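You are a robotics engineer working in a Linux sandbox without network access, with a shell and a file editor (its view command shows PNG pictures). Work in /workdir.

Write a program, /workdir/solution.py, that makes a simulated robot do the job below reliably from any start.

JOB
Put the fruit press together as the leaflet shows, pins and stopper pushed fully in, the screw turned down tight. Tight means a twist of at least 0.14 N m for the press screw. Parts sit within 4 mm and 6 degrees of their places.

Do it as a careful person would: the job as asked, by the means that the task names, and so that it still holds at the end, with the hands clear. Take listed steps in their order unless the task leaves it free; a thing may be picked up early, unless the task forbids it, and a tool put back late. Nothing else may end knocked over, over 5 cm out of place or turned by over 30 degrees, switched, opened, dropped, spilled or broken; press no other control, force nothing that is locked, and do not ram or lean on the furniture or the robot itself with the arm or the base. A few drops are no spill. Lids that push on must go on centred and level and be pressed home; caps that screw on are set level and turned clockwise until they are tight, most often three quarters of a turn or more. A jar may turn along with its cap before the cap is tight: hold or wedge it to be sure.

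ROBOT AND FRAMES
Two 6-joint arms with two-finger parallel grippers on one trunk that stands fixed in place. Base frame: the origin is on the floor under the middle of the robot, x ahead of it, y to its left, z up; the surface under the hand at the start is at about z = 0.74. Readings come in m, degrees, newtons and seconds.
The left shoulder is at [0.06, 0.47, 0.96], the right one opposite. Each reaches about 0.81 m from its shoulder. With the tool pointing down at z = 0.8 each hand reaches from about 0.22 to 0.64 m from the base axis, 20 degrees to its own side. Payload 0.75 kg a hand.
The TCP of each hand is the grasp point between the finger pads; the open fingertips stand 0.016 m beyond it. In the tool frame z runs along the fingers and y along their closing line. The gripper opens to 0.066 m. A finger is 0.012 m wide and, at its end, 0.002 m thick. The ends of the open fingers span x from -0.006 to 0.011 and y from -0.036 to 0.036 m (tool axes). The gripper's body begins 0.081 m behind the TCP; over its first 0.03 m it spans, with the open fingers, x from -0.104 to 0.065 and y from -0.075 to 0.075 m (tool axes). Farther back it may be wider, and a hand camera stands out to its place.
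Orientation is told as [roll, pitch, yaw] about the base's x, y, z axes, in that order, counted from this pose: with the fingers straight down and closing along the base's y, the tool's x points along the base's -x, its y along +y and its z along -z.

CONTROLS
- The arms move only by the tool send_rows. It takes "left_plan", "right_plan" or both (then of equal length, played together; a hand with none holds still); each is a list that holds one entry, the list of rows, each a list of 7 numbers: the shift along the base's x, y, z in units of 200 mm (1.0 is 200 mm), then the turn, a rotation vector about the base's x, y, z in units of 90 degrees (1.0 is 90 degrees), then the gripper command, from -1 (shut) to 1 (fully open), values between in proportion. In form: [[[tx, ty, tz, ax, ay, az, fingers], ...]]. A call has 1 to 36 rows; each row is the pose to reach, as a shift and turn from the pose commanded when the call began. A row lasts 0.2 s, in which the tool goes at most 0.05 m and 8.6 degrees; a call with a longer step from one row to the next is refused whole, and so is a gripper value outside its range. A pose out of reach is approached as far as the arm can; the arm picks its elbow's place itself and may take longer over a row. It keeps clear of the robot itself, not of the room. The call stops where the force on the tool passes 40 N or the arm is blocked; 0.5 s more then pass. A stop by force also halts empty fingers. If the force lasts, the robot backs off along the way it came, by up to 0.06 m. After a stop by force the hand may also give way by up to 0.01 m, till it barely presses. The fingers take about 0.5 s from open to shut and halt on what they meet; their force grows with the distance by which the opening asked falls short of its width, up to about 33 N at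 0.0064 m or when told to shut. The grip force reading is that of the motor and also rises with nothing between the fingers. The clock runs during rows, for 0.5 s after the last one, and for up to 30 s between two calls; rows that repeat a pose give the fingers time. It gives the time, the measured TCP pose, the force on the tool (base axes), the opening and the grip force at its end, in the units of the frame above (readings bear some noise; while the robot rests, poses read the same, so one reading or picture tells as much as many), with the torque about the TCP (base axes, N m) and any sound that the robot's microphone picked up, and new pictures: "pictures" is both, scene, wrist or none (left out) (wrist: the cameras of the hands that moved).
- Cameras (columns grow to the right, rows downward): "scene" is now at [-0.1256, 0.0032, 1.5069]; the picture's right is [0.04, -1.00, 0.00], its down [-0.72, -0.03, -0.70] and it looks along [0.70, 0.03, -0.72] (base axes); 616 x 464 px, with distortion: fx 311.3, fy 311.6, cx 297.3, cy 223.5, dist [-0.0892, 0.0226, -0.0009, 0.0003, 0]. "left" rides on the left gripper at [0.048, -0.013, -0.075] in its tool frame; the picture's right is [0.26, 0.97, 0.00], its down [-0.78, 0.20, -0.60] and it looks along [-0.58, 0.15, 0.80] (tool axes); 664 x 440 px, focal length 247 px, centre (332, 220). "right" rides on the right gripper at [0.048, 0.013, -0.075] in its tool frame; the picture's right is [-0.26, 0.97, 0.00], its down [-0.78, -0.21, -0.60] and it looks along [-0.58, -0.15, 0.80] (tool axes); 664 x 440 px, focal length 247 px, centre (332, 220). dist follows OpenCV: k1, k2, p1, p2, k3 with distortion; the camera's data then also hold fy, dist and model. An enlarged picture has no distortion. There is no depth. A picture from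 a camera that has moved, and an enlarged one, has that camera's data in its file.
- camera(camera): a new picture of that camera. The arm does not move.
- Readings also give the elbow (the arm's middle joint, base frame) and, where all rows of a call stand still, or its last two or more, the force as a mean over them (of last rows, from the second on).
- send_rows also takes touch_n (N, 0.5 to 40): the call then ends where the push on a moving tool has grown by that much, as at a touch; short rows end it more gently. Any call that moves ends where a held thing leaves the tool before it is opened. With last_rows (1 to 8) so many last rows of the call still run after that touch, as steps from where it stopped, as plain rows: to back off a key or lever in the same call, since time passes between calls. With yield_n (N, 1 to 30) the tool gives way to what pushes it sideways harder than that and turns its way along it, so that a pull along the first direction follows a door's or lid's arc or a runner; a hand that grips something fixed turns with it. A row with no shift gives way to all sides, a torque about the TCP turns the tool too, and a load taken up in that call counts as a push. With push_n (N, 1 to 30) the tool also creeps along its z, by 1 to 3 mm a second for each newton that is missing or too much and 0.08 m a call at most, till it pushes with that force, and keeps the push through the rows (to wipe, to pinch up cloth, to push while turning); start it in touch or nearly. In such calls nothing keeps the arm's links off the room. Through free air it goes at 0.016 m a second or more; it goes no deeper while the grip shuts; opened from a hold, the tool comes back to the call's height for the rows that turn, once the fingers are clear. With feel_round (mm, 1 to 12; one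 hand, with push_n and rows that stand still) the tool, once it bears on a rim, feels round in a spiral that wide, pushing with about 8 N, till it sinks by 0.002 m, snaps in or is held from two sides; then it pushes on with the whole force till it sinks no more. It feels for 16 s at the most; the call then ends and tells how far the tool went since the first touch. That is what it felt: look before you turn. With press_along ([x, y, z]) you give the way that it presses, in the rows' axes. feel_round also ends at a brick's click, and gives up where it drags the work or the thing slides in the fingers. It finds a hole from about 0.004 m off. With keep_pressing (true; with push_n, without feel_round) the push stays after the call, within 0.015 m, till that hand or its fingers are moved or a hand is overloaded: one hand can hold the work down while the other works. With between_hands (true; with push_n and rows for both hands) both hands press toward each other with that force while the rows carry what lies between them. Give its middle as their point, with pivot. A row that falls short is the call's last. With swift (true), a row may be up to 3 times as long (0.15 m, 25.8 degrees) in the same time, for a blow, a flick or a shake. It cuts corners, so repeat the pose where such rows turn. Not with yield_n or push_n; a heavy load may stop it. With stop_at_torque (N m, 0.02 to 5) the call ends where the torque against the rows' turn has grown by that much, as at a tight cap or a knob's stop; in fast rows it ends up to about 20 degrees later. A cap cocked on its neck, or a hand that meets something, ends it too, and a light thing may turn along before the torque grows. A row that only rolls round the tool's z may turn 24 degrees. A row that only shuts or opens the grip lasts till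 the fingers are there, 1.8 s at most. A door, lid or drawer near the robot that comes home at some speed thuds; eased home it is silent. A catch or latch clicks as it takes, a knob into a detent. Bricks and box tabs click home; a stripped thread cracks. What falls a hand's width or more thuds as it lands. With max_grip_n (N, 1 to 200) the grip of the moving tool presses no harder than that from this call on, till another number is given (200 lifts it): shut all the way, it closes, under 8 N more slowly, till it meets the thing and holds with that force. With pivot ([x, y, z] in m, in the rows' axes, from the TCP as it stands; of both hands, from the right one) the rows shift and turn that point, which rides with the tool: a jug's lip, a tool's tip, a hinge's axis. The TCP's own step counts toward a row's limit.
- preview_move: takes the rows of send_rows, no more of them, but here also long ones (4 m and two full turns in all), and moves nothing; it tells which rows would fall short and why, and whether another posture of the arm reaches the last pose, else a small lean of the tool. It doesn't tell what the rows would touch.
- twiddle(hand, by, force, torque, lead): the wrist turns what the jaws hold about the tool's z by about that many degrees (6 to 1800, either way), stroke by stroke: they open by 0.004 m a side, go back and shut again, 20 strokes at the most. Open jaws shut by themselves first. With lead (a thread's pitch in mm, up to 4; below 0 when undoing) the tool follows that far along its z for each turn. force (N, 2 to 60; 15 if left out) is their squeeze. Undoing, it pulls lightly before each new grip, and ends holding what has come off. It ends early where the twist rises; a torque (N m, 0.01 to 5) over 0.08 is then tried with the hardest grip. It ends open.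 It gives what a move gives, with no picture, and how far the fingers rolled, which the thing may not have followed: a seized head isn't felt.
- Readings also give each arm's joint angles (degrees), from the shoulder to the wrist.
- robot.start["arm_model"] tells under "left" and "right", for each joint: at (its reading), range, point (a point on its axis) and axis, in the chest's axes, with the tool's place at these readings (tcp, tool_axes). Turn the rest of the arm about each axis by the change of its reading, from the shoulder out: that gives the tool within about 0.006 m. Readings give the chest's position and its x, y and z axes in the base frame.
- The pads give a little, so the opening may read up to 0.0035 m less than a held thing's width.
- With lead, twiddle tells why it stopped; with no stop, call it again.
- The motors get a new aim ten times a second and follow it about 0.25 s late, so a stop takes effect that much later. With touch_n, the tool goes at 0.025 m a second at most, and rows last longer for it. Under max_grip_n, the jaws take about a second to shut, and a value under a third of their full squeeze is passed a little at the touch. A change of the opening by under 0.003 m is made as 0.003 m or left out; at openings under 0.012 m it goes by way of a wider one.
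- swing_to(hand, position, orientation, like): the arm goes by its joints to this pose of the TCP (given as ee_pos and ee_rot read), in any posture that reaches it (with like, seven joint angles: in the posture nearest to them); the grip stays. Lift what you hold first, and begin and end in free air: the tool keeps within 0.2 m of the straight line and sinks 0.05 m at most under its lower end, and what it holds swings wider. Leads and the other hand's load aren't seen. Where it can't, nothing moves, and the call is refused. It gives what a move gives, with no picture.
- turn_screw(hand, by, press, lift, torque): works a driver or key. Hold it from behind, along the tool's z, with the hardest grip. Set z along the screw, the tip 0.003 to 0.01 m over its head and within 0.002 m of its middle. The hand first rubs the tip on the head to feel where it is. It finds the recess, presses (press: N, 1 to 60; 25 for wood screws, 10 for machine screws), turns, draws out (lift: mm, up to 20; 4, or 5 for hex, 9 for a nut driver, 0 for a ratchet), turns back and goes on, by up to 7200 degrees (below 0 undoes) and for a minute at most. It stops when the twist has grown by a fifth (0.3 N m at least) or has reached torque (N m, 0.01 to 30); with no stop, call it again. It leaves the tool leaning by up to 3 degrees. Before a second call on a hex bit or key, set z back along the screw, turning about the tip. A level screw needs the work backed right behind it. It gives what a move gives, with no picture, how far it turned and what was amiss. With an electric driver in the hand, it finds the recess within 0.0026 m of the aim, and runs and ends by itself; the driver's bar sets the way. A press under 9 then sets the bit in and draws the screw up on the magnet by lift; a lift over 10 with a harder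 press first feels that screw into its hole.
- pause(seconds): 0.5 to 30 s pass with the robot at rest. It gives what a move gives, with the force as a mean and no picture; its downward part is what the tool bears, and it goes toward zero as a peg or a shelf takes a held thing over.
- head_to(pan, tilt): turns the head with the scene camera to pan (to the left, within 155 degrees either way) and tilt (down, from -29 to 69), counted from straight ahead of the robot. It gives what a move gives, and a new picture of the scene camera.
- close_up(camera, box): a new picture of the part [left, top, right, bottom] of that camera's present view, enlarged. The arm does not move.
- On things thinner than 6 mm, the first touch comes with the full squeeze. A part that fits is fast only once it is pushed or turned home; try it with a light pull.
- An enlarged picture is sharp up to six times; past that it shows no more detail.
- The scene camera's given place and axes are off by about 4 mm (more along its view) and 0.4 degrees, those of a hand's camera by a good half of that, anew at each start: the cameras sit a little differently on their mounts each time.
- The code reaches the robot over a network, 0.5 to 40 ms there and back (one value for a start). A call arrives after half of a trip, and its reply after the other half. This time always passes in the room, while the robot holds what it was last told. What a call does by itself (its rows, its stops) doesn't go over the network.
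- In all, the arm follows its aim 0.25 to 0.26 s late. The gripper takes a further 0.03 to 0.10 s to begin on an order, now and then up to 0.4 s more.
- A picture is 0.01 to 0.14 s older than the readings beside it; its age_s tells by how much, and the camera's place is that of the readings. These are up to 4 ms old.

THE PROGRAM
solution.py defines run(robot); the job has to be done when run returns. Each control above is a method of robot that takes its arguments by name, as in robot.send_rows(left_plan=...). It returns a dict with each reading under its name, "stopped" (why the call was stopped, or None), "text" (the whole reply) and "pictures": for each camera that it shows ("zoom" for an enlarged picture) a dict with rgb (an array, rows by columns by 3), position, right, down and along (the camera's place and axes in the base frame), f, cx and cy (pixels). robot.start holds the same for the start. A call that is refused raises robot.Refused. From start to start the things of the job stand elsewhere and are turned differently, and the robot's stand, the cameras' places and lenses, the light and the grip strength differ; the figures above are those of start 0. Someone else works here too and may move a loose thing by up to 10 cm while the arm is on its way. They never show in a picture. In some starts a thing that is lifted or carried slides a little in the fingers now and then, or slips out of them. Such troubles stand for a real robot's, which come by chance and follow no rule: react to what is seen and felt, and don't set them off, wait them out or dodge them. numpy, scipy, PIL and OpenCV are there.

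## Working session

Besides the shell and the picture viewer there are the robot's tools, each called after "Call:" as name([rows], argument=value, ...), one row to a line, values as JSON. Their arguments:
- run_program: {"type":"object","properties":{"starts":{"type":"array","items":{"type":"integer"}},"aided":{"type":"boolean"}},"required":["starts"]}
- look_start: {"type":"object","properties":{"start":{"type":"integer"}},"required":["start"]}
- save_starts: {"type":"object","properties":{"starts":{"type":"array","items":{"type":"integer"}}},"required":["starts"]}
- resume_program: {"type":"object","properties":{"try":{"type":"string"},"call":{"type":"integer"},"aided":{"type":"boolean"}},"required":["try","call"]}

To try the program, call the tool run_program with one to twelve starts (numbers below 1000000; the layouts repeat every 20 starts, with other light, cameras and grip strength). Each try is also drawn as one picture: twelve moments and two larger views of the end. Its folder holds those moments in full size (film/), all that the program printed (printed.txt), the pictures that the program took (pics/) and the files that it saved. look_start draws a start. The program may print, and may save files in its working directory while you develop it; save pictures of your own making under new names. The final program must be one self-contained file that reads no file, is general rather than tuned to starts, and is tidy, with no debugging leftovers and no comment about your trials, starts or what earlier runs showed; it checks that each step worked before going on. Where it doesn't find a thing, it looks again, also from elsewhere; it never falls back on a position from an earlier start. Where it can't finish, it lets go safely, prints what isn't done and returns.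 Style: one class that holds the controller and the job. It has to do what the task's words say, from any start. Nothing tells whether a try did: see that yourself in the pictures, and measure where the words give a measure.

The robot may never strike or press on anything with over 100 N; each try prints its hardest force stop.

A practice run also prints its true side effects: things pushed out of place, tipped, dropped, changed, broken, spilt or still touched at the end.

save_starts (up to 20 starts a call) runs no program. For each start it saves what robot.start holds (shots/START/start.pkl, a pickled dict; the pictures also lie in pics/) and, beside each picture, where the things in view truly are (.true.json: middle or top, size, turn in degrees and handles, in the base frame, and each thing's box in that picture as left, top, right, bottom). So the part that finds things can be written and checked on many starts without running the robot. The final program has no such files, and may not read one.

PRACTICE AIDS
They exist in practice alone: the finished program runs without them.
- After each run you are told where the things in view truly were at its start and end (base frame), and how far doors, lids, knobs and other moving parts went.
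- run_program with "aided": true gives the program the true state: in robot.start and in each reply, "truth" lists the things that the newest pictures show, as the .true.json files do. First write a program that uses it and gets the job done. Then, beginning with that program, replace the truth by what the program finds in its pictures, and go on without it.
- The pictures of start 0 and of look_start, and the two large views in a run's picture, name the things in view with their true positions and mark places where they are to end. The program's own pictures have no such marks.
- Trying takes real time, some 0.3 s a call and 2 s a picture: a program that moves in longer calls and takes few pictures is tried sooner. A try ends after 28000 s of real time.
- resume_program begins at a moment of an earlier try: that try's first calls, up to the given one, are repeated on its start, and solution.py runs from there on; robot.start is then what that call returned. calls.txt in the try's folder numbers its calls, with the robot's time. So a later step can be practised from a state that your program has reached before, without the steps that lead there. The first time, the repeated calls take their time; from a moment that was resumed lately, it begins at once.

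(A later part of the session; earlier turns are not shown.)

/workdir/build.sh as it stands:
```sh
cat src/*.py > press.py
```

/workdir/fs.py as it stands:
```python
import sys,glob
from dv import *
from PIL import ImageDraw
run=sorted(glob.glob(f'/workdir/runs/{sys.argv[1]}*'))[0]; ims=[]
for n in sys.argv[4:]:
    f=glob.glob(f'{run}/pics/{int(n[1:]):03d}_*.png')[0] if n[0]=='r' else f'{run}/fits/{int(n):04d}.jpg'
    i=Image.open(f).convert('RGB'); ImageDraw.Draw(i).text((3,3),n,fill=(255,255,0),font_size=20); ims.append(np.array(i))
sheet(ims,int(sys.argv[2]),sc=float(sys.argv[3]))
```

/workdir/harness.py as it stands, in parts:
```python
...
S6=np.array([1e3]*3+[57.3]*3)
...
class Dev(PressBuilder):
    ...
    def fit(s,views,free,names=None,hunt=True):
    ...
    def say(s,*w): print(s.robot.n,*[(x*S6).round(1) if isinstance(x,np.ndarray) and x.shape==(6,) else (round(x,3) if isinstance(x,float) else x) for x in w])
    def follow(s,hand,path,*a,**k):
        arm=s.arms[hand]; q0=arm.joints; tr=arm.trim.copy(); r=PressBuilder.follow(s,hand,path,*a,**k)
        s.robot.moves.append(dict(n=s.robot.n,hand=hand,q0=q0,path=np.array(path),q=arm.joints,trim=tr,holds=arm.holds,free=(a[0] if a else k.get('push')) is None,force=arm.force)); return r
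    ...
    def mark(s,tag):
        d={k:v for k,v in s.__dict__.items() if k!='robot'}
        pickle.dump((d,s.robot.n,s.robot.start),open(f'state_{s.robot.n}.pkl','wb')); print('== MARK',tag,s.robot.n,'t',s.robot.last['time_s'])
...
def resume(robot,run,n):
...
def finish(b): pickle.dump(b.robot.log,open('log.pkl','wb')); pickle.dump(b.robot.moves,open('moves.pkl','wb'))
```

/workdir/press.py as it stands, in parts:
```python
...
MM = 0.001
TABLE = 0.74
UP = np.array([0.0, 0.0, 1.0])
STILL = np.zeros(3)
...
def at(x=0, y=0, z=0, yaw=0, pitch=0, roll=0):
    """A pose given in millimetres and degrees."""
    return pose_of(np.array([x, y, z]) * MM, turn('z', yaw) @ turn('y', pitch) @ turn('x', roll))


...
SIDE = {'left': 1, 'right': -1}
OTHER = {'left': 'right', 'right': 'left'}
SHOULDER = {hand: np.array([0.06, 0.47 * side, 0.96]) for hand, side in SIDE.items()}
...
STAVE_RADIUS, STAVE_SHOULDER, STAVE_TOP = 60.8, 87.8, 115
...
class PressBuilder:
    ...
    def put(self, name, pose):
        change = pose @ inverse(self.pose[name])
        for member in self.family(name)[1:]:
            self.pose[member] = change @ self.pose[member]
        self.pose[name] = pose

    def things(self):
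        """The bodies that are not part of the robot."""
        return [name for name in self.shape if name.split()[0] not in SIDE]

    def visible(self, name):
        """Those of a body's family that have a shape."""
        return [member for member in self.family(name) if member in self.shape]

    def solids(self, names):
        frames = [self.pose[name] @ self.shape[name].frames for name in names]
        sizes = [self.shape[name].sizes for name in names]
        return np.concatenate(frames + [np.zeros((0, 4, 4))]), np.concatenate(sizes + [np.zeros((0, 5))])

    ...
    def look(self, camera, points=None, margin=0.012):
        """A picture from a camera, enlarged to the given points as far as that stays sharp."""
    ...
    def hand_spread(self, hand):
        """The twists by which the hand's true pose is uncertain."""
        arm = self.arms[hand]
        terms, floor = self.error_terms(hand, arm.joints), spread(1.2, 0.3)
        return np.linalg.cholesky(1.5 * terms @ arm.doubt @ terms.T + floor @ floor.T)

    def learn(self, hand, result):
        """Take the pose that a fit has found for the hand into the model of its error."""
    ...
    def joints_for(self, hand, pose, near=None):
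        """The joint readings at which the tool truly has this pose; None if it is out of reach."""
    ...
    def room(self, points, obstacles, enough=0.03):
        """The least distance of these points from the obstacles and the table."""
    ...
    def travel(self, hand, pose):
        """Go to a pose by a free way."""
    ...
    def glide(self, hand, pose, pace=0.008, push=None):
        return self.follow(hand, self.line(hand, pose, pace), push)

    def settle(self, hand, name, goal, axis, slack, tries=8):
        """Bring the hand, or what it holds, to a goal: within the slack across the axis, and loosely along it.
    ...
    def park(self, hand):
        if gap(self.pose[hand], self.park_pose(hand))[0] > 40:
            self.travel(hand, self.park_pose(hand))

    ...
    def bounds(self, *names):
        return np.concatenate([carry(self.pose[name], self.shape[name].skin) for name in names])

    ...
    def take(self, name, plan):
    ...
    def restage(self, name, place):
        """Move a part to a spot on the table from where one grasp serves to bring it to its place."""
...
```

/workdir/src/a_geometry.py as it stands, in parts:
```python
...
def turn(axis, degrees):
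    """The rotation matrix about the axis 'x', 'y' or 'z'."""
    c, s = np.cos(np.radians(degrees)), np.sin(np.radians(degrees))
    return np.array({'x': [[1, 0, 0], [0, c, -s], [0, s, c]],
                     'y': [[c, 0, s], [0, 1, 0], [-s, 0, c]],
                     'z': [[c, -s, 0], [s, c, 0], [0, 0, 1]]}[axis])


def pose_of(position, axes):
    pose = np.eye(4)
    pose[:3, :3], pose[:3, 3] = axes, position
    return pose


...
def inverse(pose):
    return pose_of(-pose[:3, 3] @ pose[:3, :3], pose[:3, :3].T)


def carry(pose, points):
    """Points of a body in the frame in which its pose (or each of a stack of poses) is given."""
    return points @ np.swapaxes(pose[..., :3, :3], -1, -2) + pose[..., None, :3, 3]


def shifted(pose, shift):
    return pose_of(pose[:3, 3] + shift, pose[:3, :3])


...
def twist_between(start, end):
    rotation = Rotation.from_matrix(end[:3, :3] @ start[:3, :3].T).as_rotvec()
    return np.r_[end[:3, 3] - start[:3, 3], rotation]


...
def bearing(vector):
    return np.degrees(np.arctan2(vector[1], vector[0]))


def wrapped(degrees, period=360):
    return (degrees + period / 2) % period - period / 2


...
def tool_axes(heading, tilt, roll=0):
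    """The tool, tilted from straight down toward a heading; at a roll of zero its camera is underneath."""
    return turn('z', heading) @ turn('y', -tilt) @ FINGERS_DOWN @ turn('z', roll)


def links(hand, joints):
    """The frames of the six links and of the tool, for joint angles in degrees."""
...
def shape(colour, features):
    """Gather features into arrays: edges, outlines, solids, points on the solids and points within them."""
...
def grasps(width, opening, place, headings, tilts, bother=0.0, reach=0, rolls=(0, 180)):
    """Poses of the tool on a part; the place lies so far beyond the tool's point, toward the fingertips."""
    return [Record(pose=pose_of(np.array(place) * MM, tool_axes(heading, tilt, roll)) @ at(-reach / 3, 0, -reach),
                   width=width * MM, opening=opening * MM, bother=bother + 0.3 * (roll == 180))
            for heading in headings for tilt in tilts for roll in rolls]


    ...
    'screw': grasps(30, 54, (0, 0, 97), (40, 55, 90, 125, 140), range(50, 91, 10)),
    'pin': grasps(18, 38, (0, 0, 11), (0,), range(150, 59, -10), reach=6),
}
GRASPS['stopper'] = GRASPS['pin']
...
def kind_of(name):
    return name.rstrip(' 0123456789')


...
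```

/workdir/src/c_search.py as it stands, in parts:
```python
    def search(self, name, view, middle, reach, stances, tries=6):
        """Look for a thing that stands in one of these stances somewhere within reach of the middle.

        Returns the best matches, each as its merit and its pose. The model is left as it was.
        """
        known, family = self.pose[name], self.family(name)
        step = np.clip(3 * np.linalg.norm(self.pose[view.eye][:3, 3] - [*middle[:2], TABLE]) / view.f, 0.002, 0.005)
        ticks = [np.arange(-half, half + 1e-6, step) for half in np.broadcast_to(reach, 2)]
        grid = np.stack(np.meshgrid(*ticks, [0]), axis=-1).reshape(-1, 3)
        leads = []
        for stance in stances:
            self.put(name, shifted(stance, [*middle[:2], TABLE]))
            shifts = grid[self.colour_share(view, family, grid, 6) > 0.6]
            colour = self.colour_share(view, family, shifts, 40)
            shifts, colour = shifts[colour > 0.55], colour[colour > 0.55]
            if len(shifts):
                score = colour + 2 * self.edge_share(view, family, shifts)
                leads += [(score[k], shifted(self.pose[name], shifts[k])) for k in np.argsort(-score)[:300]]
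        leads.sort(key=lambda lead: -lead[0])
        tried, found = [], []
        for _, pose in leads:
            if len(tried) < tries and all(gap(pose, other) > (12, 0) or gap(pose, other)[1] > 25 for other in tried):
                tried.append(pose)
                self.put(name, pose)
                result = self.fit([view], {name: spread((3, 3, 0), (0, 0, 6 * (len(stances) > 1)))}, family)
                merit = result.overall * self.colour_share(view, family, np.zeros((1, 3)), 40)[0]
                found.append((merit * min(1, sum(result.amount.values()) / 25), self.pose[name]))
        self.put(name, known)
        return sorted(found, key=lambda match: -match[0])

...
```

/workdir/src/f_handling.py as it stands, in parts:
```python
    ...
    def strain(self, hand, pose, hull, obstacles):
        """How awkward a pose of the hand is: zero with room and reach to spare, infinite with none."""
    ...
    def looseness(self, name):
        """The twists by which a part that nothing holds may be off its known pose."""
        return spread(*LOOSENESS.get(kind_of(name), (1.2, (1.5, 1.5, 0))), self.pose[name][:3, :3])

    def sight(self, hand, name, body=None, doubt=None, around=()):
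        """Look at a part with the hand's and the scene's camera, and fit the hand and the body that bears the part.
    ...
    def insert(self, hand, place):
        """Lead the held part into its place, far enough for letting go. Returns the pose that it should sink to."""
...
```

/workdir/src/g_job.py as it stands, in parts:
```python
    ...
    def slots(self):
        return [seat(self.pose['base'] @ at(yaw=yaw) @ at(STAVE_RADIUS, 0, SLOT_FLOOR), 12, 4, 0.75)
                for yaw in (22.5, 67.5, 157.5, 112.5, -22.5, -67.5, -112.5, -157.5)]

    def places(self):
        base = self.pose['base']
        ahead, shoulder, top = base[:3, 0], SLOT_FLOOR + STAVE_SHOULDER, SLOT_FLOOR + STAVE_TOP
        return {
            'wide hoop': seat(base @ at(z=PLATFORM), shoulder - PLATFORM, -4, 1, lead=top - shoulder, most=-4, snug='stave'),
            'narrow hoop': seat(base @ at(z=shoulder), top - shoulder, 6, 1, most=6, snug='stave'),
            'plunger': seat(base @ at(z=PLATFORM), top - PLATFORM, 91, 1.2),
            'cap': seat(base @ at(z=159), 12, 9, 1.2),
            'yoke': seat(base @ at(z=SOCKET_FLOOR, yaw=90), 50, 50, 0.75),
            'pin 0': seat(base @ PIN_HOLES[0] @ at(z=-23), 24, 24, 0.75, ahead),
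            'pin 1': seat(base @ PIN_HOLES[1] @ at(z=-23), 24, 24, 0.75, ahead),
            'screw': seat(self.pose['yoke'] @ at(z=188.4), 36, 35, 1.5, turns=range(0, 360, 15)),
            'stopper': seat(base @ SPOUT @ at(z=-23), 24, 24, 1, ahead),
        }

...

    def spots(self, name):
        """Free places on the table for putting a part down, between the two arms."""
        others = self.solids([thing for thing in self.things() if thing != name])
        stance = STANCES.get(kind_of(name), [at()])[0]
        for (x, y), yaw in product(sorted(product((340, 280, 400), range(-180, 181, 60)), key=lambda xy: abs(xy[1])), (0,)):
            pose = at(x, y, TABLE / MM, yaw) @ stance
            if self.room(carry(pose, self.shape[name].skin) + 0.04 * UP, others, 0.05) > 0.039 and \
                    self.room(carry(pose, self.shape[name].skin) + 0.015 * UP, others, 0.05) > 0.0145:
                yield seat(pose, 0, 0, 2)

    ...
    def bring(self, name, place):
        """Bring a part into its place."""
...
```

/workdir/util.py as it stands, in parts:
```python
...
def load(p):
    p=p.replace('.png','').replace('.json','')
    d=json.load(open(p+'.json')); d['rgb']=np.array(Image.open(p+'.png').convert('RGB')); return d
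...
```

```bash
cd /workdir; grep -E '>>|<<|STOP|thud' runs/025_start0/printed.txt | cut -c1-120 | head -16; awk '$1>=246 && $1<=306' runs/025_start0/printed.txt | cut -c1-150
```

```text
41 >> stave 3 left 1.005 [ -2.5   0.  108. ] [ 0.   -0.87 -0.5 ] 0.0
66 << final stave 3 True [ 0.2 -0.2  0.1 -0.   0.   0.4]
66 >> stave 5 left 1.429 [ -2.5   0.  108. ] [ 0.   -0.64 -0.77] 0.0
92 << final stave 5 True [-0.3  0.1  0.2  0.   0.1  0.2]
92 >> stave 1 left 2.945 [ -2.5   0.  108. ] [ 0.    0.64 -0.77] 0.0
116 << final stave 1 True [-0.6 -0.4 -0.1 -0.  -0.3  0.1]
116 >> stave 6 left 2.45 [ -2.5   0.  108. ] [ 0.   -0.64 -0.77] 0.0
142 << final stave 6 True [ 0.2  0.5 -0.2 -0.3  0.1  0.8]
142 >> stave 7 left 7.946 [-10.78   0.   122.47] [ 0.77  0.   -0.64] 1.5
166 << final stave 7 True [ 0.2 -0.1 -0.2  0.   0.3 -0.1]
166 >> stave 4 left 8.001 [-10.78   0.   122.47] [ 0.77  0.   -0.64] 1.5
192 << final stave 4 True [ 0.   0.2 -0.2  0.1  0.  -0.1]
192 >> stave 0 left 0.544 [ -2.5   0.  108. ] [ 0.    0.64 -0.77] 0.0
214 << final stave 0 True [-0.2 -0.7 -0.   0.   0.3 -0.1]
214 >> stave 2 left 1.728 [ -2.5   0.  108. ] [ 0.    0.5  -0.87] 0.3
242 << final stave 2 True [-0.3  0.4  0.3  0.1 -0.4 -0.2]
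251   sight wide hoop all 0.89 part 0.89/302 hand [ 0.2  0.  -0.  -0.1  0.   0. ] part [ 1.3  0.4 -1.5  0.1 -1.4 -0.4] w 2.2
251 leave 0.0 -0.004
255   sight wide hoop all 0.81 part 0.89/216 hand [-0.2 -0.4 -0.3 -0.1 -0.1  0.1] part [-0.2  0.3 -0.3  0.   0.1  0.3] w 2.2
258   sight wide hoop all 0.82 part 0.88/179 hand [-0.5 -0.4  0.1 -0.   0.2  0.1] part [-0.5 -0.4 -0.1 -0.   0.1  0. ] w 2.4
261 settled False [-1.   0.8  8.6  0.1  0.3  0.3]
262 pressed [-1.1  0.3  2.2  0.1  0.6  0.3]
264   sight wide hoop all 0.81 part 0.91/177 hand [0.3 0.2 0.3 0.  0.  0. ] part [ 0.2  0.2  0.2  0.1  0.  -0. ] w 2.4
264 in -4.0 [-0.8  0.5  2.4  0.2  0.6  0.3]
268   sight wide hoop all 0.70 part 0.80/156 hand [-0.6 -0.2 -0.1  0.  -0.3  0.1] part [ 0.5 -0.1  0.4 -0.   0.1  0. ] w 12.5
268 << final wide hoop True [ 0.5 -0.1  0.4 -0.   0.1  0. ]
268 >> narrow hoop left 0.135 [66.4  -2.11 22.83] [ 0.    0.5  -0.87] 0.0
271   sight narrow hoop all 0.88 part 0.88/428 hand [ 1.   1.5 -0.5 -0.1  0.   0.1] part [ 0.1  0.  -0.1 -0.   0.   0. ] w 26.5
277   sight narrow hoop all 0.90 part 0.90/258 hand [ 0.2  0.6 -0.2 -0.   0.   0.1] part [-0.1  0.3 -0.4 -0.   0.1 -0.1] w 2.9
277 leave 0.015 0.006
280   sight narrow hoop all 0.71 part 0.87/195 hand [-0.9 -0.5 -0.2 -0.1 -0.2  0.2] part [-1.  -0.2 -0.2 -0.3  0.2  0.2] w 2.9
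283   sight narrow hoop all 0.73 part 0.87/187 hand [ 0.2 -0.   0.2  0.   0.1  0.1] part [0.1 0.2 0.1 0.1 0.1 0.1] w 2.9
284 settled True [-0.2 -0.1  3.6 -0.1  0.2 -0. ]
285 pressed [-0.3  1.1 -8.6  0.2  0.3  0.2]
287   sight narrow hoop all 0.71 part 0.86/151 hand [-0.5 -0.1 -0.  -0.1 -0.1 -0. ] part [-0.4 -0.2  0.1 -0.3 -0.  -0. ] w 2.9
287 in 6.0 [-0.7  0.9 -8.5 -0.1  0.3  0.2]
291   sight narrow hoop all 0.70 part 0.79/249 hand [ 0.   0.1  0.2  0.  -0.   0. ] part [-0.3  0.7  0.6 -0.2  0.1  0. ] w 13.0
291 << final narrow hoop True [-0.3  0.7  0.6 -0.2  0.1  0. ]
291 >> plunger left 0.0 [  0.   0. 124.] [ 0.77  0.   -0.64] 0.0
294   sight plunger all 0.84 part 0.81/95 hand [-0.9  0.4  0.7  0.   0.   0.1] part [ 0.4  0.4  0.3  0.1 -0.5  0. ] w 55.7
299   sight plunger all 0.86 part 0.79/64 hand [-0.2  0.4 -0.1 -0.  -0.  -0. ] part [-0.6 -0.   0.4 -0.2 -0.3 -0.1] w 28.8
299 leave 0.0 0.103
302   sight plunger all 0.78 part 0.80/241 hand [ 0.5 -0.  -0.  -0.   0.1 -0.1] part [-1.6  0.6  2.1  0.4  1.1 -0.2] w 28.8
305   sight plunger all 0.78 part 0.85/236 hand [ 0.3  0.2 -0.1 -0.1  0.1 -0. ] part [ 0.6 -0.  -0.5 -0.1 -0.  -0. ] w 28.8
306 settled True [ 0.4 -0.1  1.9  0.1 -0.1 -0.3]
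```

```bash
cd /workdir; python fs.py 025 3 0.8 301 304 305 310 311 291; ls runs/025_start0/film | tail -2
```

```text
10_434s.png
11_494s.png
```

View /workdir/tmp/m.png

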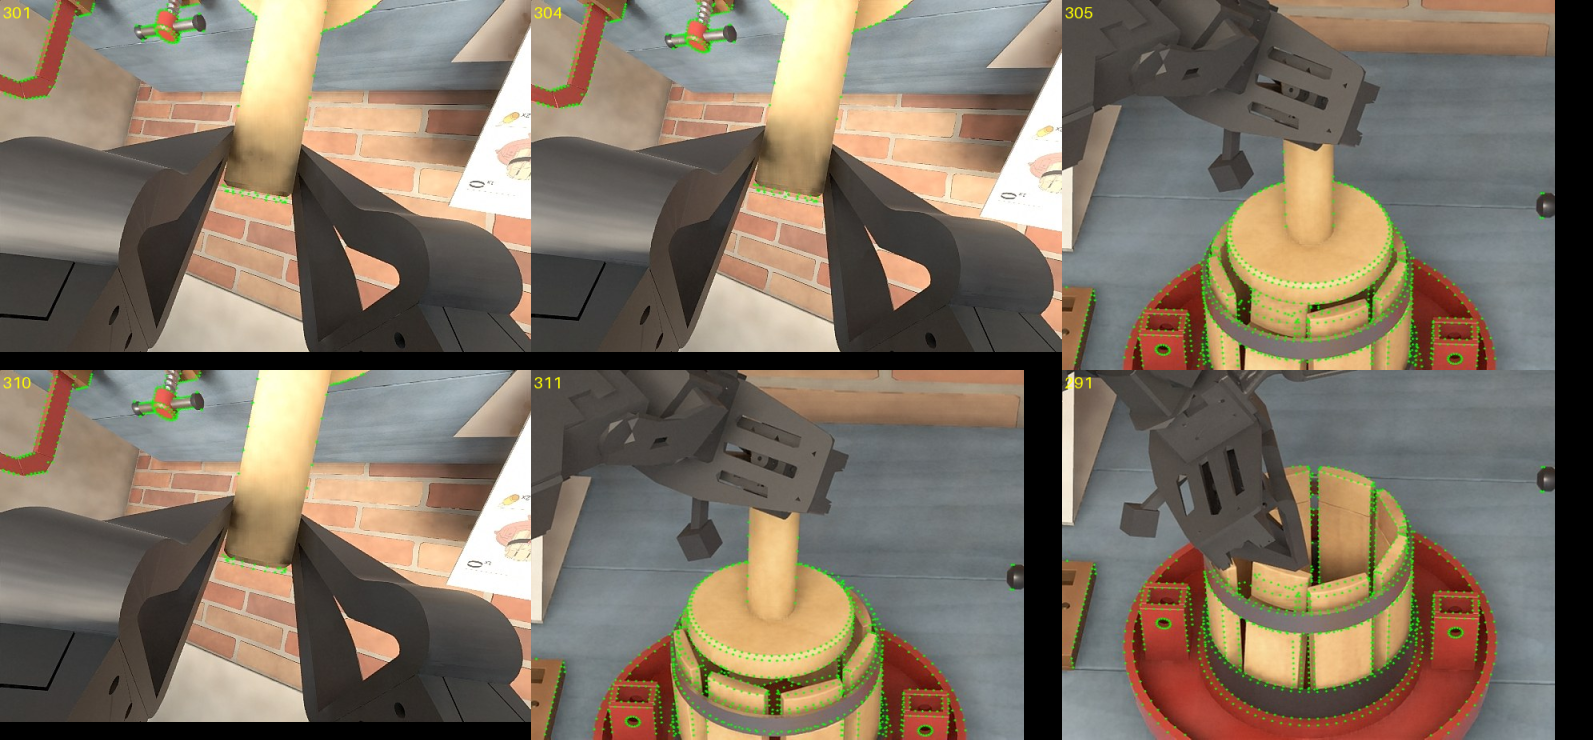

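```bash
cd /workdir
python - <<'EOF'
p='src/c_search.py'; s=open(p).read()
s=s.replace("""    def search(self, name""","""    def review(self, views, name, guesses):
        \"\"\"Fit a part from each of these poses and keep the best. Returns the share of its edges that is met.\"\"\"
        found = []
        for pose in guesses:
            self.put(name, pose)
            share = self.fit(views, {name: self.looseness(name)}, self.visible(name)).overall
            found.append((share - 0.03 * bool(found), self.pose[name]))
            if share > 0.8:
                break
        share, pose = max(found, key=lambda match: match[0])
        self.put(name, pose)
        return share

    def search(self, name""")
open(p,'w').write(s)

p='src/f_handling.py'; s=open(p).read()
s+='''
    def fingertip(self, point, axes):
        """The pose of the tool that has its shut fingertips at a point."""
        return pose_of(point, axes) @ at(-3.6, 0, -15.3)

    def way_to_poke(self, name, goal, point, way):
        """The least awkward hand and tool poses for pushing a part at a point, the given way, to a goal."""
        sizes, around = self.shape[name].sizes, self.solids([thing for thing in self.things() if thing != name])
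        now, then = ((pose @ self.shape[name].frames, sizes) for pose in (self.pose[name], goal))
        options = []
        for hand, swing, tilt, roll in product(SIDE, range(-60, 61, 30), range(15, 76, 15), (0, 180)):
            tool = self.fingertip(point, tool_axes(bearing(point - SHOULDER[hand]) + swing, tilt, roll))
            if self.joints_for(hand, tool) is not None:
                hull = self.hull(hand, 0)
                back = next((length for length in np.arange(0.004, 0.04, 0.002)
                             if self.room(carry(tool, hull) - length * way, now) > 0.005), np.inf)
                if back < np.inf:
                    ahead = next((length for length in np.arange(-back, 0.04, 0.0005)
                                  if self.room(carry(tool, hull) + length * way, then) < 0), -back)
                    start, end = shifted(tool, -back * way), shifted(tool, ahead * way)
                    cost = sum(self.strain(hand, pose, hull, around) for pose in (start, end, shifted(start, 0.025 * UP)))
                    options.append(Record(cost=cost + back / 0.004 + 0.3 * (roll == 180), hand=hand, start=start, end=end))
        return min(options, key=lambda option: option.cost, default=Record(cost=np.inf))

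    def poke(self, name, goal, point, way, force=0):
        """Push a part at a point with the shut fingertips, the given way, until it has the pose of the goal."""
        plan = self.way_to_poke(name, goal, point, way)
        self.say('poke', name, plan.cost)
        if plan.cost == np.inf:
            raise RuntimeError(f'no finger gets to the {name}')
        hand = plan.hand
        self.park(OTHER[hand])
        self.arms[hand].grip = 0
        self.travel(hand, shifted(plan.start, 0.025 * UP))
        self.sight(hand, name)
        self.glide(hand, plan.start, 0.006)
        self.settle(hand, hand, plan.start, way, 0.0015, 2)
        self.glide(hand, plan.end, 0.002, force * way)
        self.glide(hand, shifted(plan.end, -0.007 * way), 0.004, STILL)
        self.glide(hand, shifted(self.pose[hand], 0.03 * UP))
        self.put(name, goal)
        return hand
'''
open(p,'w').write(s)

p='src/g_job.py'; s=open(p).read()
s=s.replace("-4, 1, lead=top - shoulder, most=-4,","-10, 1, lead=top - shoulder, most=-10,")
s=s.replace("""    def spots(self""","""    def straighten(self):
        \"\"\"See that all staves which are in stand upright; one that leans in its slot is pushed up.\"\"\"
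        for _ in range(10):
            for hand in SIDE:
                self.park(hand)
            staves = list(zip([name for name in self.done if kind_of(name) == 'stave'], self.slots()))
            views = [self.look('scene', self.bounds(*dict(staves)))]
            leaning = []
            for name, slot in staves * 2:
                share = self.review(views, name, [slot.pose @ at(pitch=lean) for lean in (0, 8, -8)])
            for name, slot in staves:
                lean = np.degrees(self.pose[name][:3, 2] @ slot.pose[:3, 0])
                if abs(lean) > 2.5:
                    leaning.append((name, slot, np.sign(lean)))
            self.say('leans', np.array([np.degrees(self.pose[name][:3, 2] @ slot.pose[:3, 0]) for name, slot in staves]))
            if not leaning:
                return
            name, slot, side = leaning[0]
            point = carry(self.pose[name], np.array([(1.7 if side > 0 else -6.8, 0, STAVE_TOP - 9)]) * MM)[0]
            self.poke(name, slot.pose, point, -side * slot.pose[:3, 0])
        raise RuntimeError('the staves do not stand upright')

    def crank_tool(self, azimuth):
        \"\"\"The pose of the left hand that has its fingertips in the way of the screw's bar at this azimuth.\"\"\"
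        hub = carry(self.pose['screw'], 0.098 * UP[None])[0]
        heading = bearing(hub - SHOULDER['left'])
        heading += 0.25 * wrapped(azimuth - heading - 180)
        return self.fingertip(hub + turn('z', azimuth) @ (0.04, 0, -0.007), tool_axes(heading, 57))

    def sweep(self, start, end, force=0.0):
        \"\"\"Lead the fingertips clockwise round the screw. Returns the azimuth that they get to.\"\"\"
        path = [self.arms['left'].joints]
        for azimuth in np.linspace(start, end, int((start - end) / 7) + 4)[1:]:
            path.append(self.joints_for('left', self.crank_tool(azimuth), path[-1]))
            if path[-1] is None:
                raise RuntimeError('the left hand cannot reach the bar')
        self.follow('left', path[1:], force * turn('z', end - 90)[:, 0])
        tip = carry(self.pose['left'], np.array([(3.6, 0, 15.3)]) * MM)[0]
        return end + wrapped(bearing(tip - self.pose['screw'][:3, 3]) - end)

    def sight_screw(self):
        views = [self.look('left'), self.look('scene', self.bounds('screw', 'yoke'))]
        result = self.fit(views, {'left': self.hand_spread('left'), 'yoke': self.looseness('yoke'), 'screw': self.looseness('screw')})
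        if result.share['screw'] < 0.55:
            self.review(views, 'screw', [self.pose['screw'] @ at(yaw=yaw) for yaw in range(0, 180, 20)])
        elif result.overall > 0.45:
            self.learn('left', result)
        p, y = (inverse(self.pose['base']) @ self.pose[n] for n in ('screw', 'yoke'))
        self.say('screw %.2f %.2f' % (result.overall, result.share['screw']), p[:3, 3] * 1e3, bearing(p[:3, 1]), 'yoke', y[:3, 3] * 1e3)
        return wrapped(bearing(self.pose['screw'][:3, 1]) - 120, 180) + 120

    def tighten(self):
        \"\"\"Push the bar of the screw round, half a turn at a time, until it does not give way any more.\"\"\"
        self.park('right')
        self.arms['left'].grip = 0
        bar = wrapped(bearing(self.pose['screw'][:3, 1]) - 120, 180) + 120
        for _ in range(24):
            self.travel('left', shifted(self.crank_tool(bar + 35), 0.035 * UP))
            bar += wrapped(self.sight_screw() - bar, 180)
            left = (self.pose['screw'][2, 3] - TABLE - 0.179) / 0.008 * 360
            self.glide('left', self.crank_tool(bar + 35))
            finger = self.sweep(bar + 35, np.clip(bar + 17 - left + 200, 35, bar + 25))
            while finger > 40:
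                before, finger = finger, self.sweep(finger, finger - 12, 1.5)
                self.say('step', finger)
                if before - finger < 4:
                    self.mark('stiff')
                    return finger
            self.put('screw', self.pose['screw'] @ at(z=(finger - 17 - bar) * 8 / 360, yaw=finger - 17 - bar))
            self.glide('left', shifted(self.crank_tool(finger + 10), 0.035 * UP))
            bar = self.sight_screw()
        raise RuntimeError('the screw does not get tight')

    def spots(self""")
open(p,'w').write(s)
EOF
sh build.sh; cat > solution.py <<'EOF'
import sys; sys.path.insert(0,'/workdir')
from harness import *
def run(robot):
    b=resume(robot,25,242)
    try:
      for name in list(b.places())[:8]:
        if name in ('wide hoop','narrow hoop','plunger'): b.straighten()
        b.bring(name,b.places()[name])
      b.tighten()
    except Exception: traceback.print_exc(limit=-2); b.mark('fail')
    finish(b); print('\n'*1500)
EOF
```

```text
(no output)
```

Call:
resume_program(try="025_start0", call=242)

```text
start 0: the program ran to its end; ended at 631 s after 95 calls; force stops 0; side effects: none; picture: runs/026_start0/film.png
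truly, at the start (base frame, m): basket stave middle [0.6, 0.441, 0.801], turned -90.0 degrees; basket stave middle [0.6, 0.377, 0.801], turned -90.0 degrees; basket stave middle [0.6, 0.313, 0.801], turned -90.0 degrees; basket stave middle [0.6, 0.249, 0.801], turned -90.0 degrees; basket stave middle [0.66, 0.441, 0.801], turned -90.0 degrees; basket stave middle [0.66, 0.377, 0.801], turned -90.0 degrees; basket stave middle [0.66, 0.313, 0.801], turned -90.0 degrees; basket stave middle [0.66, 0.249, 0.801], turned -90.0 degrees; wide black hoop middle [0.382, 0.277, 0.753], turned -82.0 degrees; narrow bright hoop middle [0.384, 0.468, 0.748], turned -107.0 degrees; press plunger middle [0.36, -0.065, 0.807], turned -67.0 degrees; thrust cap middle [0.468, -0.287, 0.75], turned -117.0 degrees; press yoke middle [0.565, -0.385, 0.856], turned 0.0 degrees; yoke pin middle [0.601, -0.213, 0.761], turned -90.0 degrees; yoke pin middle [0.601, -0.255, 0.761], turned -90.0 degrees; spout stopper middle [0.601, -0.297, 0.761], turned -90.0 degrees
truly, at the end (base frame, m): basket stave middle [0.608, 0.441, 0.802], turned -90.0 degrees; basket stave middle [0.509, 0.106, 0.782], turned -29.0 degrees; basket stave middle [0.608, 0.313, 0.802], turned -90.0 degrees; basket stave middle [0.641, 0.073, 0.821], turned -67.0 degrees; basket stave middle [0.66, 0.441, 0.801], turned -90.0 degrees; basket stave middle [0.608, 0.104, 0.822], turned -22.0 degrees; basket stave middle [0.585, 0.12, 0.796], turned 120.0 degrees; basket stave middle [0.642, 0.026, 0.821], turned -113.0 degrees; wide black hoop middle [0.382, 0.277, 0.753], turned -82.0 degrees; narrow bright hoop middle [0.384, 0.468, 0.748], turned -107.0 degrees; press plunger middle [0.36, -0.065, 0.807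], turned -67.0 degrees; thrust cap middle [0.468, -0.287, 0.75], turned -117.0 degrees; press yoke middle [0.565, -0.385, 0.856], turned 0.0 degrees; yoke pin middle [0.601, -0.213, 0.761], turned -90.0 degrees; yoke pin middle [0.601, -0.255, 0.761], turned -90.0 degrees; spout stopper middle [0.601, -0.297, 0.761], turned -90.0 degrees
33  -2.01   1.63   5.92   0.39 -11.29 -10.6   -0.89]
312 poke stave 6 2.0
315   sight stave 6 all 0.60 part 0.47/147 hand [-1.5  0.7  0.1 -0.  -0.1  0.1] part [ 1.3 -6.8  2.  -5.6 -5.  -0.6] w 0.0
321 leans [ 0.2  -2.01 -3.27  6.5   0.31 -8.1  -1.4  -4.77]
321 poke stave 1 6.5
324   sight stave 1 all 0.57 part 0.14/119 hand [ 0.  -0.  -0.1  0.   0.1  0. ] part [-0.  -0.  -0.   0.1 -0.1 -0. ] w 0.0
330 leans [ 0.24 -2.19 -3.31 -7.36  0.27 -2.26 -1.41 -0.79]
330 poke stave 1 6.831
333   sight stave 1 all 0.55 part 0.13/119 hand [-0.1 -0.3  0.1  0.   0.   0. ] part [ 0.1 -0.2 -0.  -0.3 -0.4  0.1] w 0.0
Traceback (most recent call last):
  File "solution.py", line 7, in run
    if name in ('wide hoop','narrow hoop','plunger'): b.straighten()
                                                      ~~~~~~~~~~~~^^
  File "/workdir/press.py", line 1450, in straighten
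    raise RuntimeError('the staves do not stand upright')
RuntimeError: the staves do not stand upright
== MARK fail 337 t 630.8
```

```bash
cd /workdir; cat > solution.py <<'EOF'
import sys; sys.path.insert(0,'/workdir')
from harness import *
def run(robot):
    b=resume(robot,20,123)
    try:
      for name in ('pin 0','pin 1','screw'):
        b.bring(name,b.places()[name])
      b.tighten()
    except Exception: traceback.print_exc(limit=-2); b.mark('fail')
    finish(b); print('\n'*1500)
EOF
```

```text
(no output)
```

Call:
resume_program(try="020_start0", call=123)

```text
start 0: the program ran to its end; ended at 241 s after 27 calls; force stops 0; side effects: none; picture: runs/027_start0/film.png
truly, at the start (base frame, m): basket stave middle [0.6, 0.441, 0.801], turned -90.0 degrees; basket stave middle [0.6, 0.377, 0.801], turned -90.0 degrees; basket stave middle [0.6, 0.313, 0.801], turned -90.0 degrees; basket stave middle [0.6, 0.249, 0.801], turned -90.0 degrees; basket stave middle [0.66, 0.441, 0.801], turned -90.0 degrees; basket stave middle [0.66, 0.377, 0.801], turned -90.0 degrees; basket stave middle [0.66, 0.313, 0.801], turned -90.0 degrees; basket stave middle [0.66, 0.249, 0.801], turned -90.0 degrees; wide black hoop middle [0.382, 0.277, 0.753], turned -82.0 degrees; narrow bright hoop middle [0.384, 0.468, 0.748], turned -107.0 degrees; press plunger middle [0.36, -0.065, 0.807], turned -67.0 degrees; thrust cap middle [0.468, -0.287, 0.75], turned -117.0 degrees; press yoke middle [0.565, -0.385, 0.856], turned 0.0 degrees; yoke pin middle [0.601, -0.213, 0.761], turned -90.0 degrees; yoke pin middle [0.601, -0.255, 0.761], turned -90.0 degrees; spout stopper middle [0.601, -0.297, 0.761], turned -90.0 degrees
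truly, at the end (base frame, m): basket stave middle [0.6, 0.441, 0.801], turned -90.0 degrees; basket stave middle [0.6, 0.377, 0.801], turned -90.0 degrees; basket stave middle [0.6, 0.313, 0.801], turned -90.0 degrees; basket stave middle [0.6, 0.249, 0.801], turned -90.0 degrees; basket stave middle [0.66, 0.441, 0.801], turned -90.0 degrees; basket stave middle [0.66, 0.377, 0.801], turned -90.0 degrees; basket stave middle [0.66, 0.313, 0.801], turned -90.0 degrees; basket stave middle [0.66, 0.249, 0.801], turned -90.0 degrees; wide black hoop middle [0.382, 0.277, 0.753], turned -82.0 degrees; narrow bright hoop middle [0.384, 0.468, 0.748], turned -107.0 degrees; press plunger middle [0.585, 0.047, 0.843], turned -95.0 degrees; thrust cap middle [0.585, 0.048, 0.909], turned -40.0 degrees; press yoke middle [0.586, 0.051, 0.876], turned 90.0 degrees; yoke pin middle [0.572, -0.047, 0.799], turned -91.0 degrees; yoke pin middle [0.601, -0.255, 0.761], turned -90.0 degrees; spout stopper middle [0.601, -0.297, 0.761], turned -90.0 degrees
e [-0.5  0.9 -3.6  0.  -3.6 -1.5]
== MARK pin 0 150 t 240.7
150 spot [0.34 0.   0.75] 444.104 inf
150 spot [0.28 0.   0.75] 384.144 inf
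150 spot [ 0.34 -0.06  0.75] 378.501 inf
150 spot [0.34 0.06 0.75] inf inf
150 spot [ 0.28 -0.06  0.75] 345.396 inf
150 spot [0.28 0.06 0.75] 540.869 inf
150 spot [ 0.4  -0.06  0.75] 429.635 inf
150 spot [ 0.34 -0.12  0.75] 361.263 inf
150 spot [0.34 0.12 0.75] inf inf
150 spot [ 0.28 -0.12  0.75] 335.987 inf
150 spot [0.28 0.12 0.75] inf inf
150 spot [ 0.4  -0.12  0.75] 376.505 inf
150 spot [ 0.34 -0.18  0.75] 361.173 inf
150 spot [ 0.28 -0.18  0.75] 342.459 inf
150 spot [0.28 0.18 0.75] inf inf
150 spot [ 0.4  -0.18  0.75] 357.715 inf
Traceback (most recent call last):
  File "/workdir/press.py", line 1536, in bring
    self.restage(name, place)
    ~~~~~~~~~~~~^^^^^^^^^^^^^
  File "/workdir/press.py", line 1526, in restage
    raise RuntimeError(f'no grasp serves for the {name}')
RuntimeError: no grasp serves for the pin 1
== MARK fail 150 t 240.7
```

```bash
cd /workdir; python - <<'EOF'
p='src/a_geometry.py'; s=open(p).read()
s=s.replace("""    'pin': grasps(18, 38, (0, 0, 11), (0,), range(150, 59, -10), reach=6),
""","""    'pin': grasps(18, 38, (0, 0, 11), (0,), range(150, 59, -10), reach=7)
    + grasps(18, 38, (0, 0, 11), (0,), range(150, 59, -10), 0.5, 11),
""")
open(p,'w').write(s)
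EOF
sh build.sh; python - <<'EOF'
from harness import *
class R: start=None; Refused=Exception
b=resume(R,27,150); t=time.time()
def stop(*a): raise SystemExit(print(time.time()-t,a[1].grasp.pose[:3,2],a[1].take.cost))
b.take=stop
b.restage('pin 1',b.places()['pin 1'])
EOF
```

```text
150 spot [0.34 0.   0.75] 0.805 2.159
12.208339929580688 [ 1.  0. -0.] 0.10812125957031249
```

Call:
resume_program(try="020_start0", call=123)

```text
start 0: the program ran to its end; ended at 361 s after 81 calls; force stops 2, the hardest at 107 N; side effects: pr screw is still touched; picture: runs/028_start0/film.png
truly, at the start (base frame, m): basket stave middle [0.6, 0.441, 0.801], turned -90.0 degrees; basket stave middle [0.6, 0.377, 0.801], turned -90.0 degrees; basket stave middle [0.6, 0.313, 0.801], turned -90.0 degrees; basket stave middle [0.6, 0.249, 0.801], turned -90.0 degrees; basket stave middle [0.66, 0.441, 0.801], turned -90.0 degrees; basket stave middle [0.66, 0.377, 0.801], turned -90.0 degrees; basket stave middle [0.66, 0.313, 0.801], turned -90.0 degrees; basket stave middle [0.66, 0.249, 0.801], turned -90.0 degrees; wide black hoop middle [0.382, 0.277, 0.753], turned -82.0 degrees; narrow bright hoop middle [0.384, 0.468, 0.748], turned -107.0 degrees; press plunger middle [0.36, -0.065, 0.807], turned -67.0 degrees; thrust cap middle [0.468, -0.287, 0.75], turned -117.0 degrees; press yoke middle [0.565, -0.385, 0.856], turned 0.0 degrees; yoke pin middle [0.601, -0.213, 0.761], turned -90.0 degrees; yoke pin middle [0.601, -0.255, 0.761], turned -90.0 degrees; spout stopper middle [0.601, -0.297, 0.761], turned -90.0 degrees
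truly, at the end (base frame, m): basket stave middle [0.6, 0.441, 0.801], turned -90.0 degrees; basket stave middle [0.6, 0.377, 0.801], turned -90.0 degrees; basket stave middle [0.6, 0.313, 0.801], turned -90.0 degrees; basket stave middle [0.6, 0.249, 0.801], turned -90.0 degrees; basket stave middle [0.66, 0.441, 0.801], turned -90.0 degrees; basket stave middle [0.66, 0.377, 0.801], turned -90.0 degrees; basket stave middle [0.66, 0.313, 0.801], turned -90.0 degrees; basket stave middle [0.66, 0.249, 0.801], turned -90.0 degrees; wide black hoop middle [0.382, 0.277, 0.753], turned -82.0 degrees; narrow bright hoop middle [0.384, 0.468, 0.748], turned -107.0 degrees; press plunger middle [0.585, 0.047, 0.843], turned -95.0 degrees; thrust cap middle [0.585, 0.048, 0.909], turned -40.0 degrees; press yoke middle [0.586, 0.051, 0.876], turned 90.0 degrees; yoke pin middle [0.572, -0.047, 0.799], turned -92.0 degrees; yoke pin middle [0.572, 0.148, 0.799], turned -91.0 degrees; spout stopper middle [0.602, -0.298, 0.761], turned -82.0 degrees
t pose from this posture; short by 0.017 m and 4.0 degr
199   sight screw all 0.82 part 0.77/168 hand [-4.4  3.3 -6.4 -0.4  0.3  0.1] part [-0.2  0.3  0.5  0.1 -0.  -0.2] w 53.6
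# 200 right hand out of reach, approached as far as the arm can: row 4 (row 4: the arm can't take that pose from this posture; short by 0.019 m and 7.0 degr
# 203 STOP stopped in row 4 (right hand): the force on the tool passed its limit at 57 N (the readings are from after the stop); the commanded pose is now the measured one
# 204 STOP stopped in row 3 (right hand): the force on the tool passed its limit at 107 N (the readings are from after the stop); the commanded pose is now the measured one
Traceback (most recent call last):
  File "/workdir/press.py", line 1540, in bring
    self.take(name, plan)
    ~~~~~~~~~^^^^^^^^^^^^
  File "/workdir/press.py", line 1248, in take
    raise RuntimeError(f'the hand does not get to the {name}')
RuntimeError: the hand does not get to the screw
== MARK fail 204 t 361.3
```

```bash
cd /workdir; grep -v '  sight' runs/028_start0/printed.txt | cut -c1-170 | grep . | head -32; python - <<'EOF'
from harness import *
M=pickle.load(open('runs/028_start0/moves.pkl','rb'))
for m in M:
    if m['n']>192:
        h=m['hand']; f=links(h,m['q'])
        print(m['n'],h,len(m['path']),'miss',(twist_between(links(h,m['path'][-1]).tool,f.tool)*S6),m['path'][-1].round(0),m['q'].round(0),m['force'])
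        if m['n'] in(196,197): print(m['path'][::2].round(0))
L=pickle.load(open('runs/028_start0/log.pkl','rb'))
for n,k,t in L:
    if 196<=n<=202 and k=='send_rows': print(n,[l for l in t.split('\n') if 'reach' in l])
EOF
```

```text
123 >> pin 0 right 0.5 [-8.68  0.    3.31] [0.5  0.   0.87] 0.5
131 leave 0.0 0.024
138 settled True [-3.6  0.4  0.3  0.  -0.5 -0.2]
139 pressed [ 5.3 -0.1 -1.9 -0.1  0.2  0. ]
140 deeper 0 [23.8 -0.2 -1.1 -0.1  0.4  0. ]
142 in 24.0 [23.7 -0.1 -1.1 -0.1  0.7  0. ]
145 pushed 6 [-0.13  0.33 -1.18]
149 << final pin 0 True [-1.1  0.7 -3.2 -0.  -5.2 -0.5]
== MARK pin 0 149 t 240.8
149 spot [0.34 0.   0.75] 0.805 2.159
167 >> pin 1 left 1.467 [-11.59   0.    10.68] [0.94 0.   0.34] 0.5
176 leave 0.204 0.024
183 settled True [-2.7 -0.6  0.2 -0.2 -0.1 -0.1]
184 pressed [ 4.6  0.8 -0.  -0.  -0.   0.1]
185 deeper 0 [23.5  0.1 -0.5  0.1  0.1 -0. ]
187 in 24.0 [23.6 -0.  -0.6  0.   0.1 -0.1]
190 pushed 6 [-0.34 -0.32 -0.97]
194 << final pin 1 True [-2.  -0.2 -2.2 -0.1 -2.7 -0.2]
== MARK pin 1 194 t 342.7
194 >> screw right 3.307 [ 0.  0. 97.] [ 0.54  0.77 -0.34] 0.3
# 197 right hand out of reach, approached as far as the arm can: row 1 (row 1: the arm can't take that pose from this posture; short by 0.017 m and 4.0 degr
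# 200 right hand out of reach, approached as far as the arm can: row 4 (row 4: the arm can't take that pose from this posture; short by 0.019 m and 7.0 degr
# 203 STOP stopped in row 4 (right hand): the force on the tool passed its limit at 57 N (the readings are from after the stop); the commanded pose is now the measured on
# 204 STOP stopped in row 3 (right hand): the force on the tool passed its limit at 107 N (the readings are from after the stop); the commanded pose is now the measured o
Traceback (most recent call last):
  File "/workdir/press.py", line 1540, in bring
    self.take(name, plan)
    ~~~~~~~~~^^^^^^^^^^^^
  File "/workdir/press.py", line 1248, in take
    raise RuntimeError(f'the hand does not get to the {name}')
RuntimeError: the hand does not get to the screw
== MARK fail 204 t 361.3
195 left 18 miss [ 0.02 -0.97 -1.04 -0.03 -0.28 -0.01] [ 25. -28. 105.   2. 103.  26.] [ 24. -28. 105.   2. 103.  26.] [-0.5  0.4 -2.9]
197 right 25 miss [  49.76 -239.22  157.13   23.12   16.12  -53.61] [  20.   50.   74.  -69.  -34. -131.] [  8.  26.  84. -63.  -0. -93.] [-7.7 -1.7  4. ]
[[ -26.  -28.  106.   -4.   96.  -33.]
 [ -23.  -23.  104.   -9.   86.  -39.]
 [ -19.  -16.  101.  -16.   75.  -48.]
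 [ -14.   -8.   97.  -23.   61.  -58.]
 [  -8.    1.   94.  -32.   45.  -69.]
 [  -2.   10.   90.  -41.   29.  -80.]
 [   3.   19.   86.  -50.   13.  -91.]
 [   9.   27.   82.  -58.   -2. -101.]
 [  13.   35.   79.  -65.  -15. -111.]
 [  17.   41.   76.  -71.  -25. -118.]
 [  20.   45.   74.  -76.  -33. -124.]
 [  20.   47.   74.  -72.  -34. -127.]
 [  20.   50.   74.  -69.  -34. -131.]]
201 right 39 miss [  35.12 -203.84  132.56   16.43   18.66  -46.77] [  19.   54.   73.  -64.  -36. -137.] [   9.   29.   88.  -50.   -6. -113.] [-6.4 -1.7  2.2]
202 right 1 miss [ -5.68  -2.08 -10.55   0.28   1.76   1.06] [  18.   42.   97.  -57.  -47. -140.] [  17.   43.   97.  -59.  -48. -139.] [-4.7 -1.7 -1.1]
203 right 1 miss [ -2.02 -10.36  -3.38   0.59   1.     0.18] [  20.   52.   77.  -60.  -37. -141.] [  18.   52.   78.  -61.  -38. -140.] [ 9.1 -0.3  0.8]
204 right 1 miss [  1.99 -21.05  -0.23   1.24   2.38  -1.25] [  19.   54.   74.  -62.  -36. -139.] [  17.   53.   76.  -63.  -38. -136.] [-5.3 -5.3  1.3]
196 []
197 ["right hand out of reach, approached as far as the arm can: row 1 (row 1: the arm can't take that pose from this posture; short by 0.017 m and 4.0 degrees)"]
200 ["right hand out of reach, approached as far as the arm can: row 4 (row 4: the arm can't take that pose from this posture; short by 0.019 m and 7.0 degrees)"]
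201 []
202 []
```

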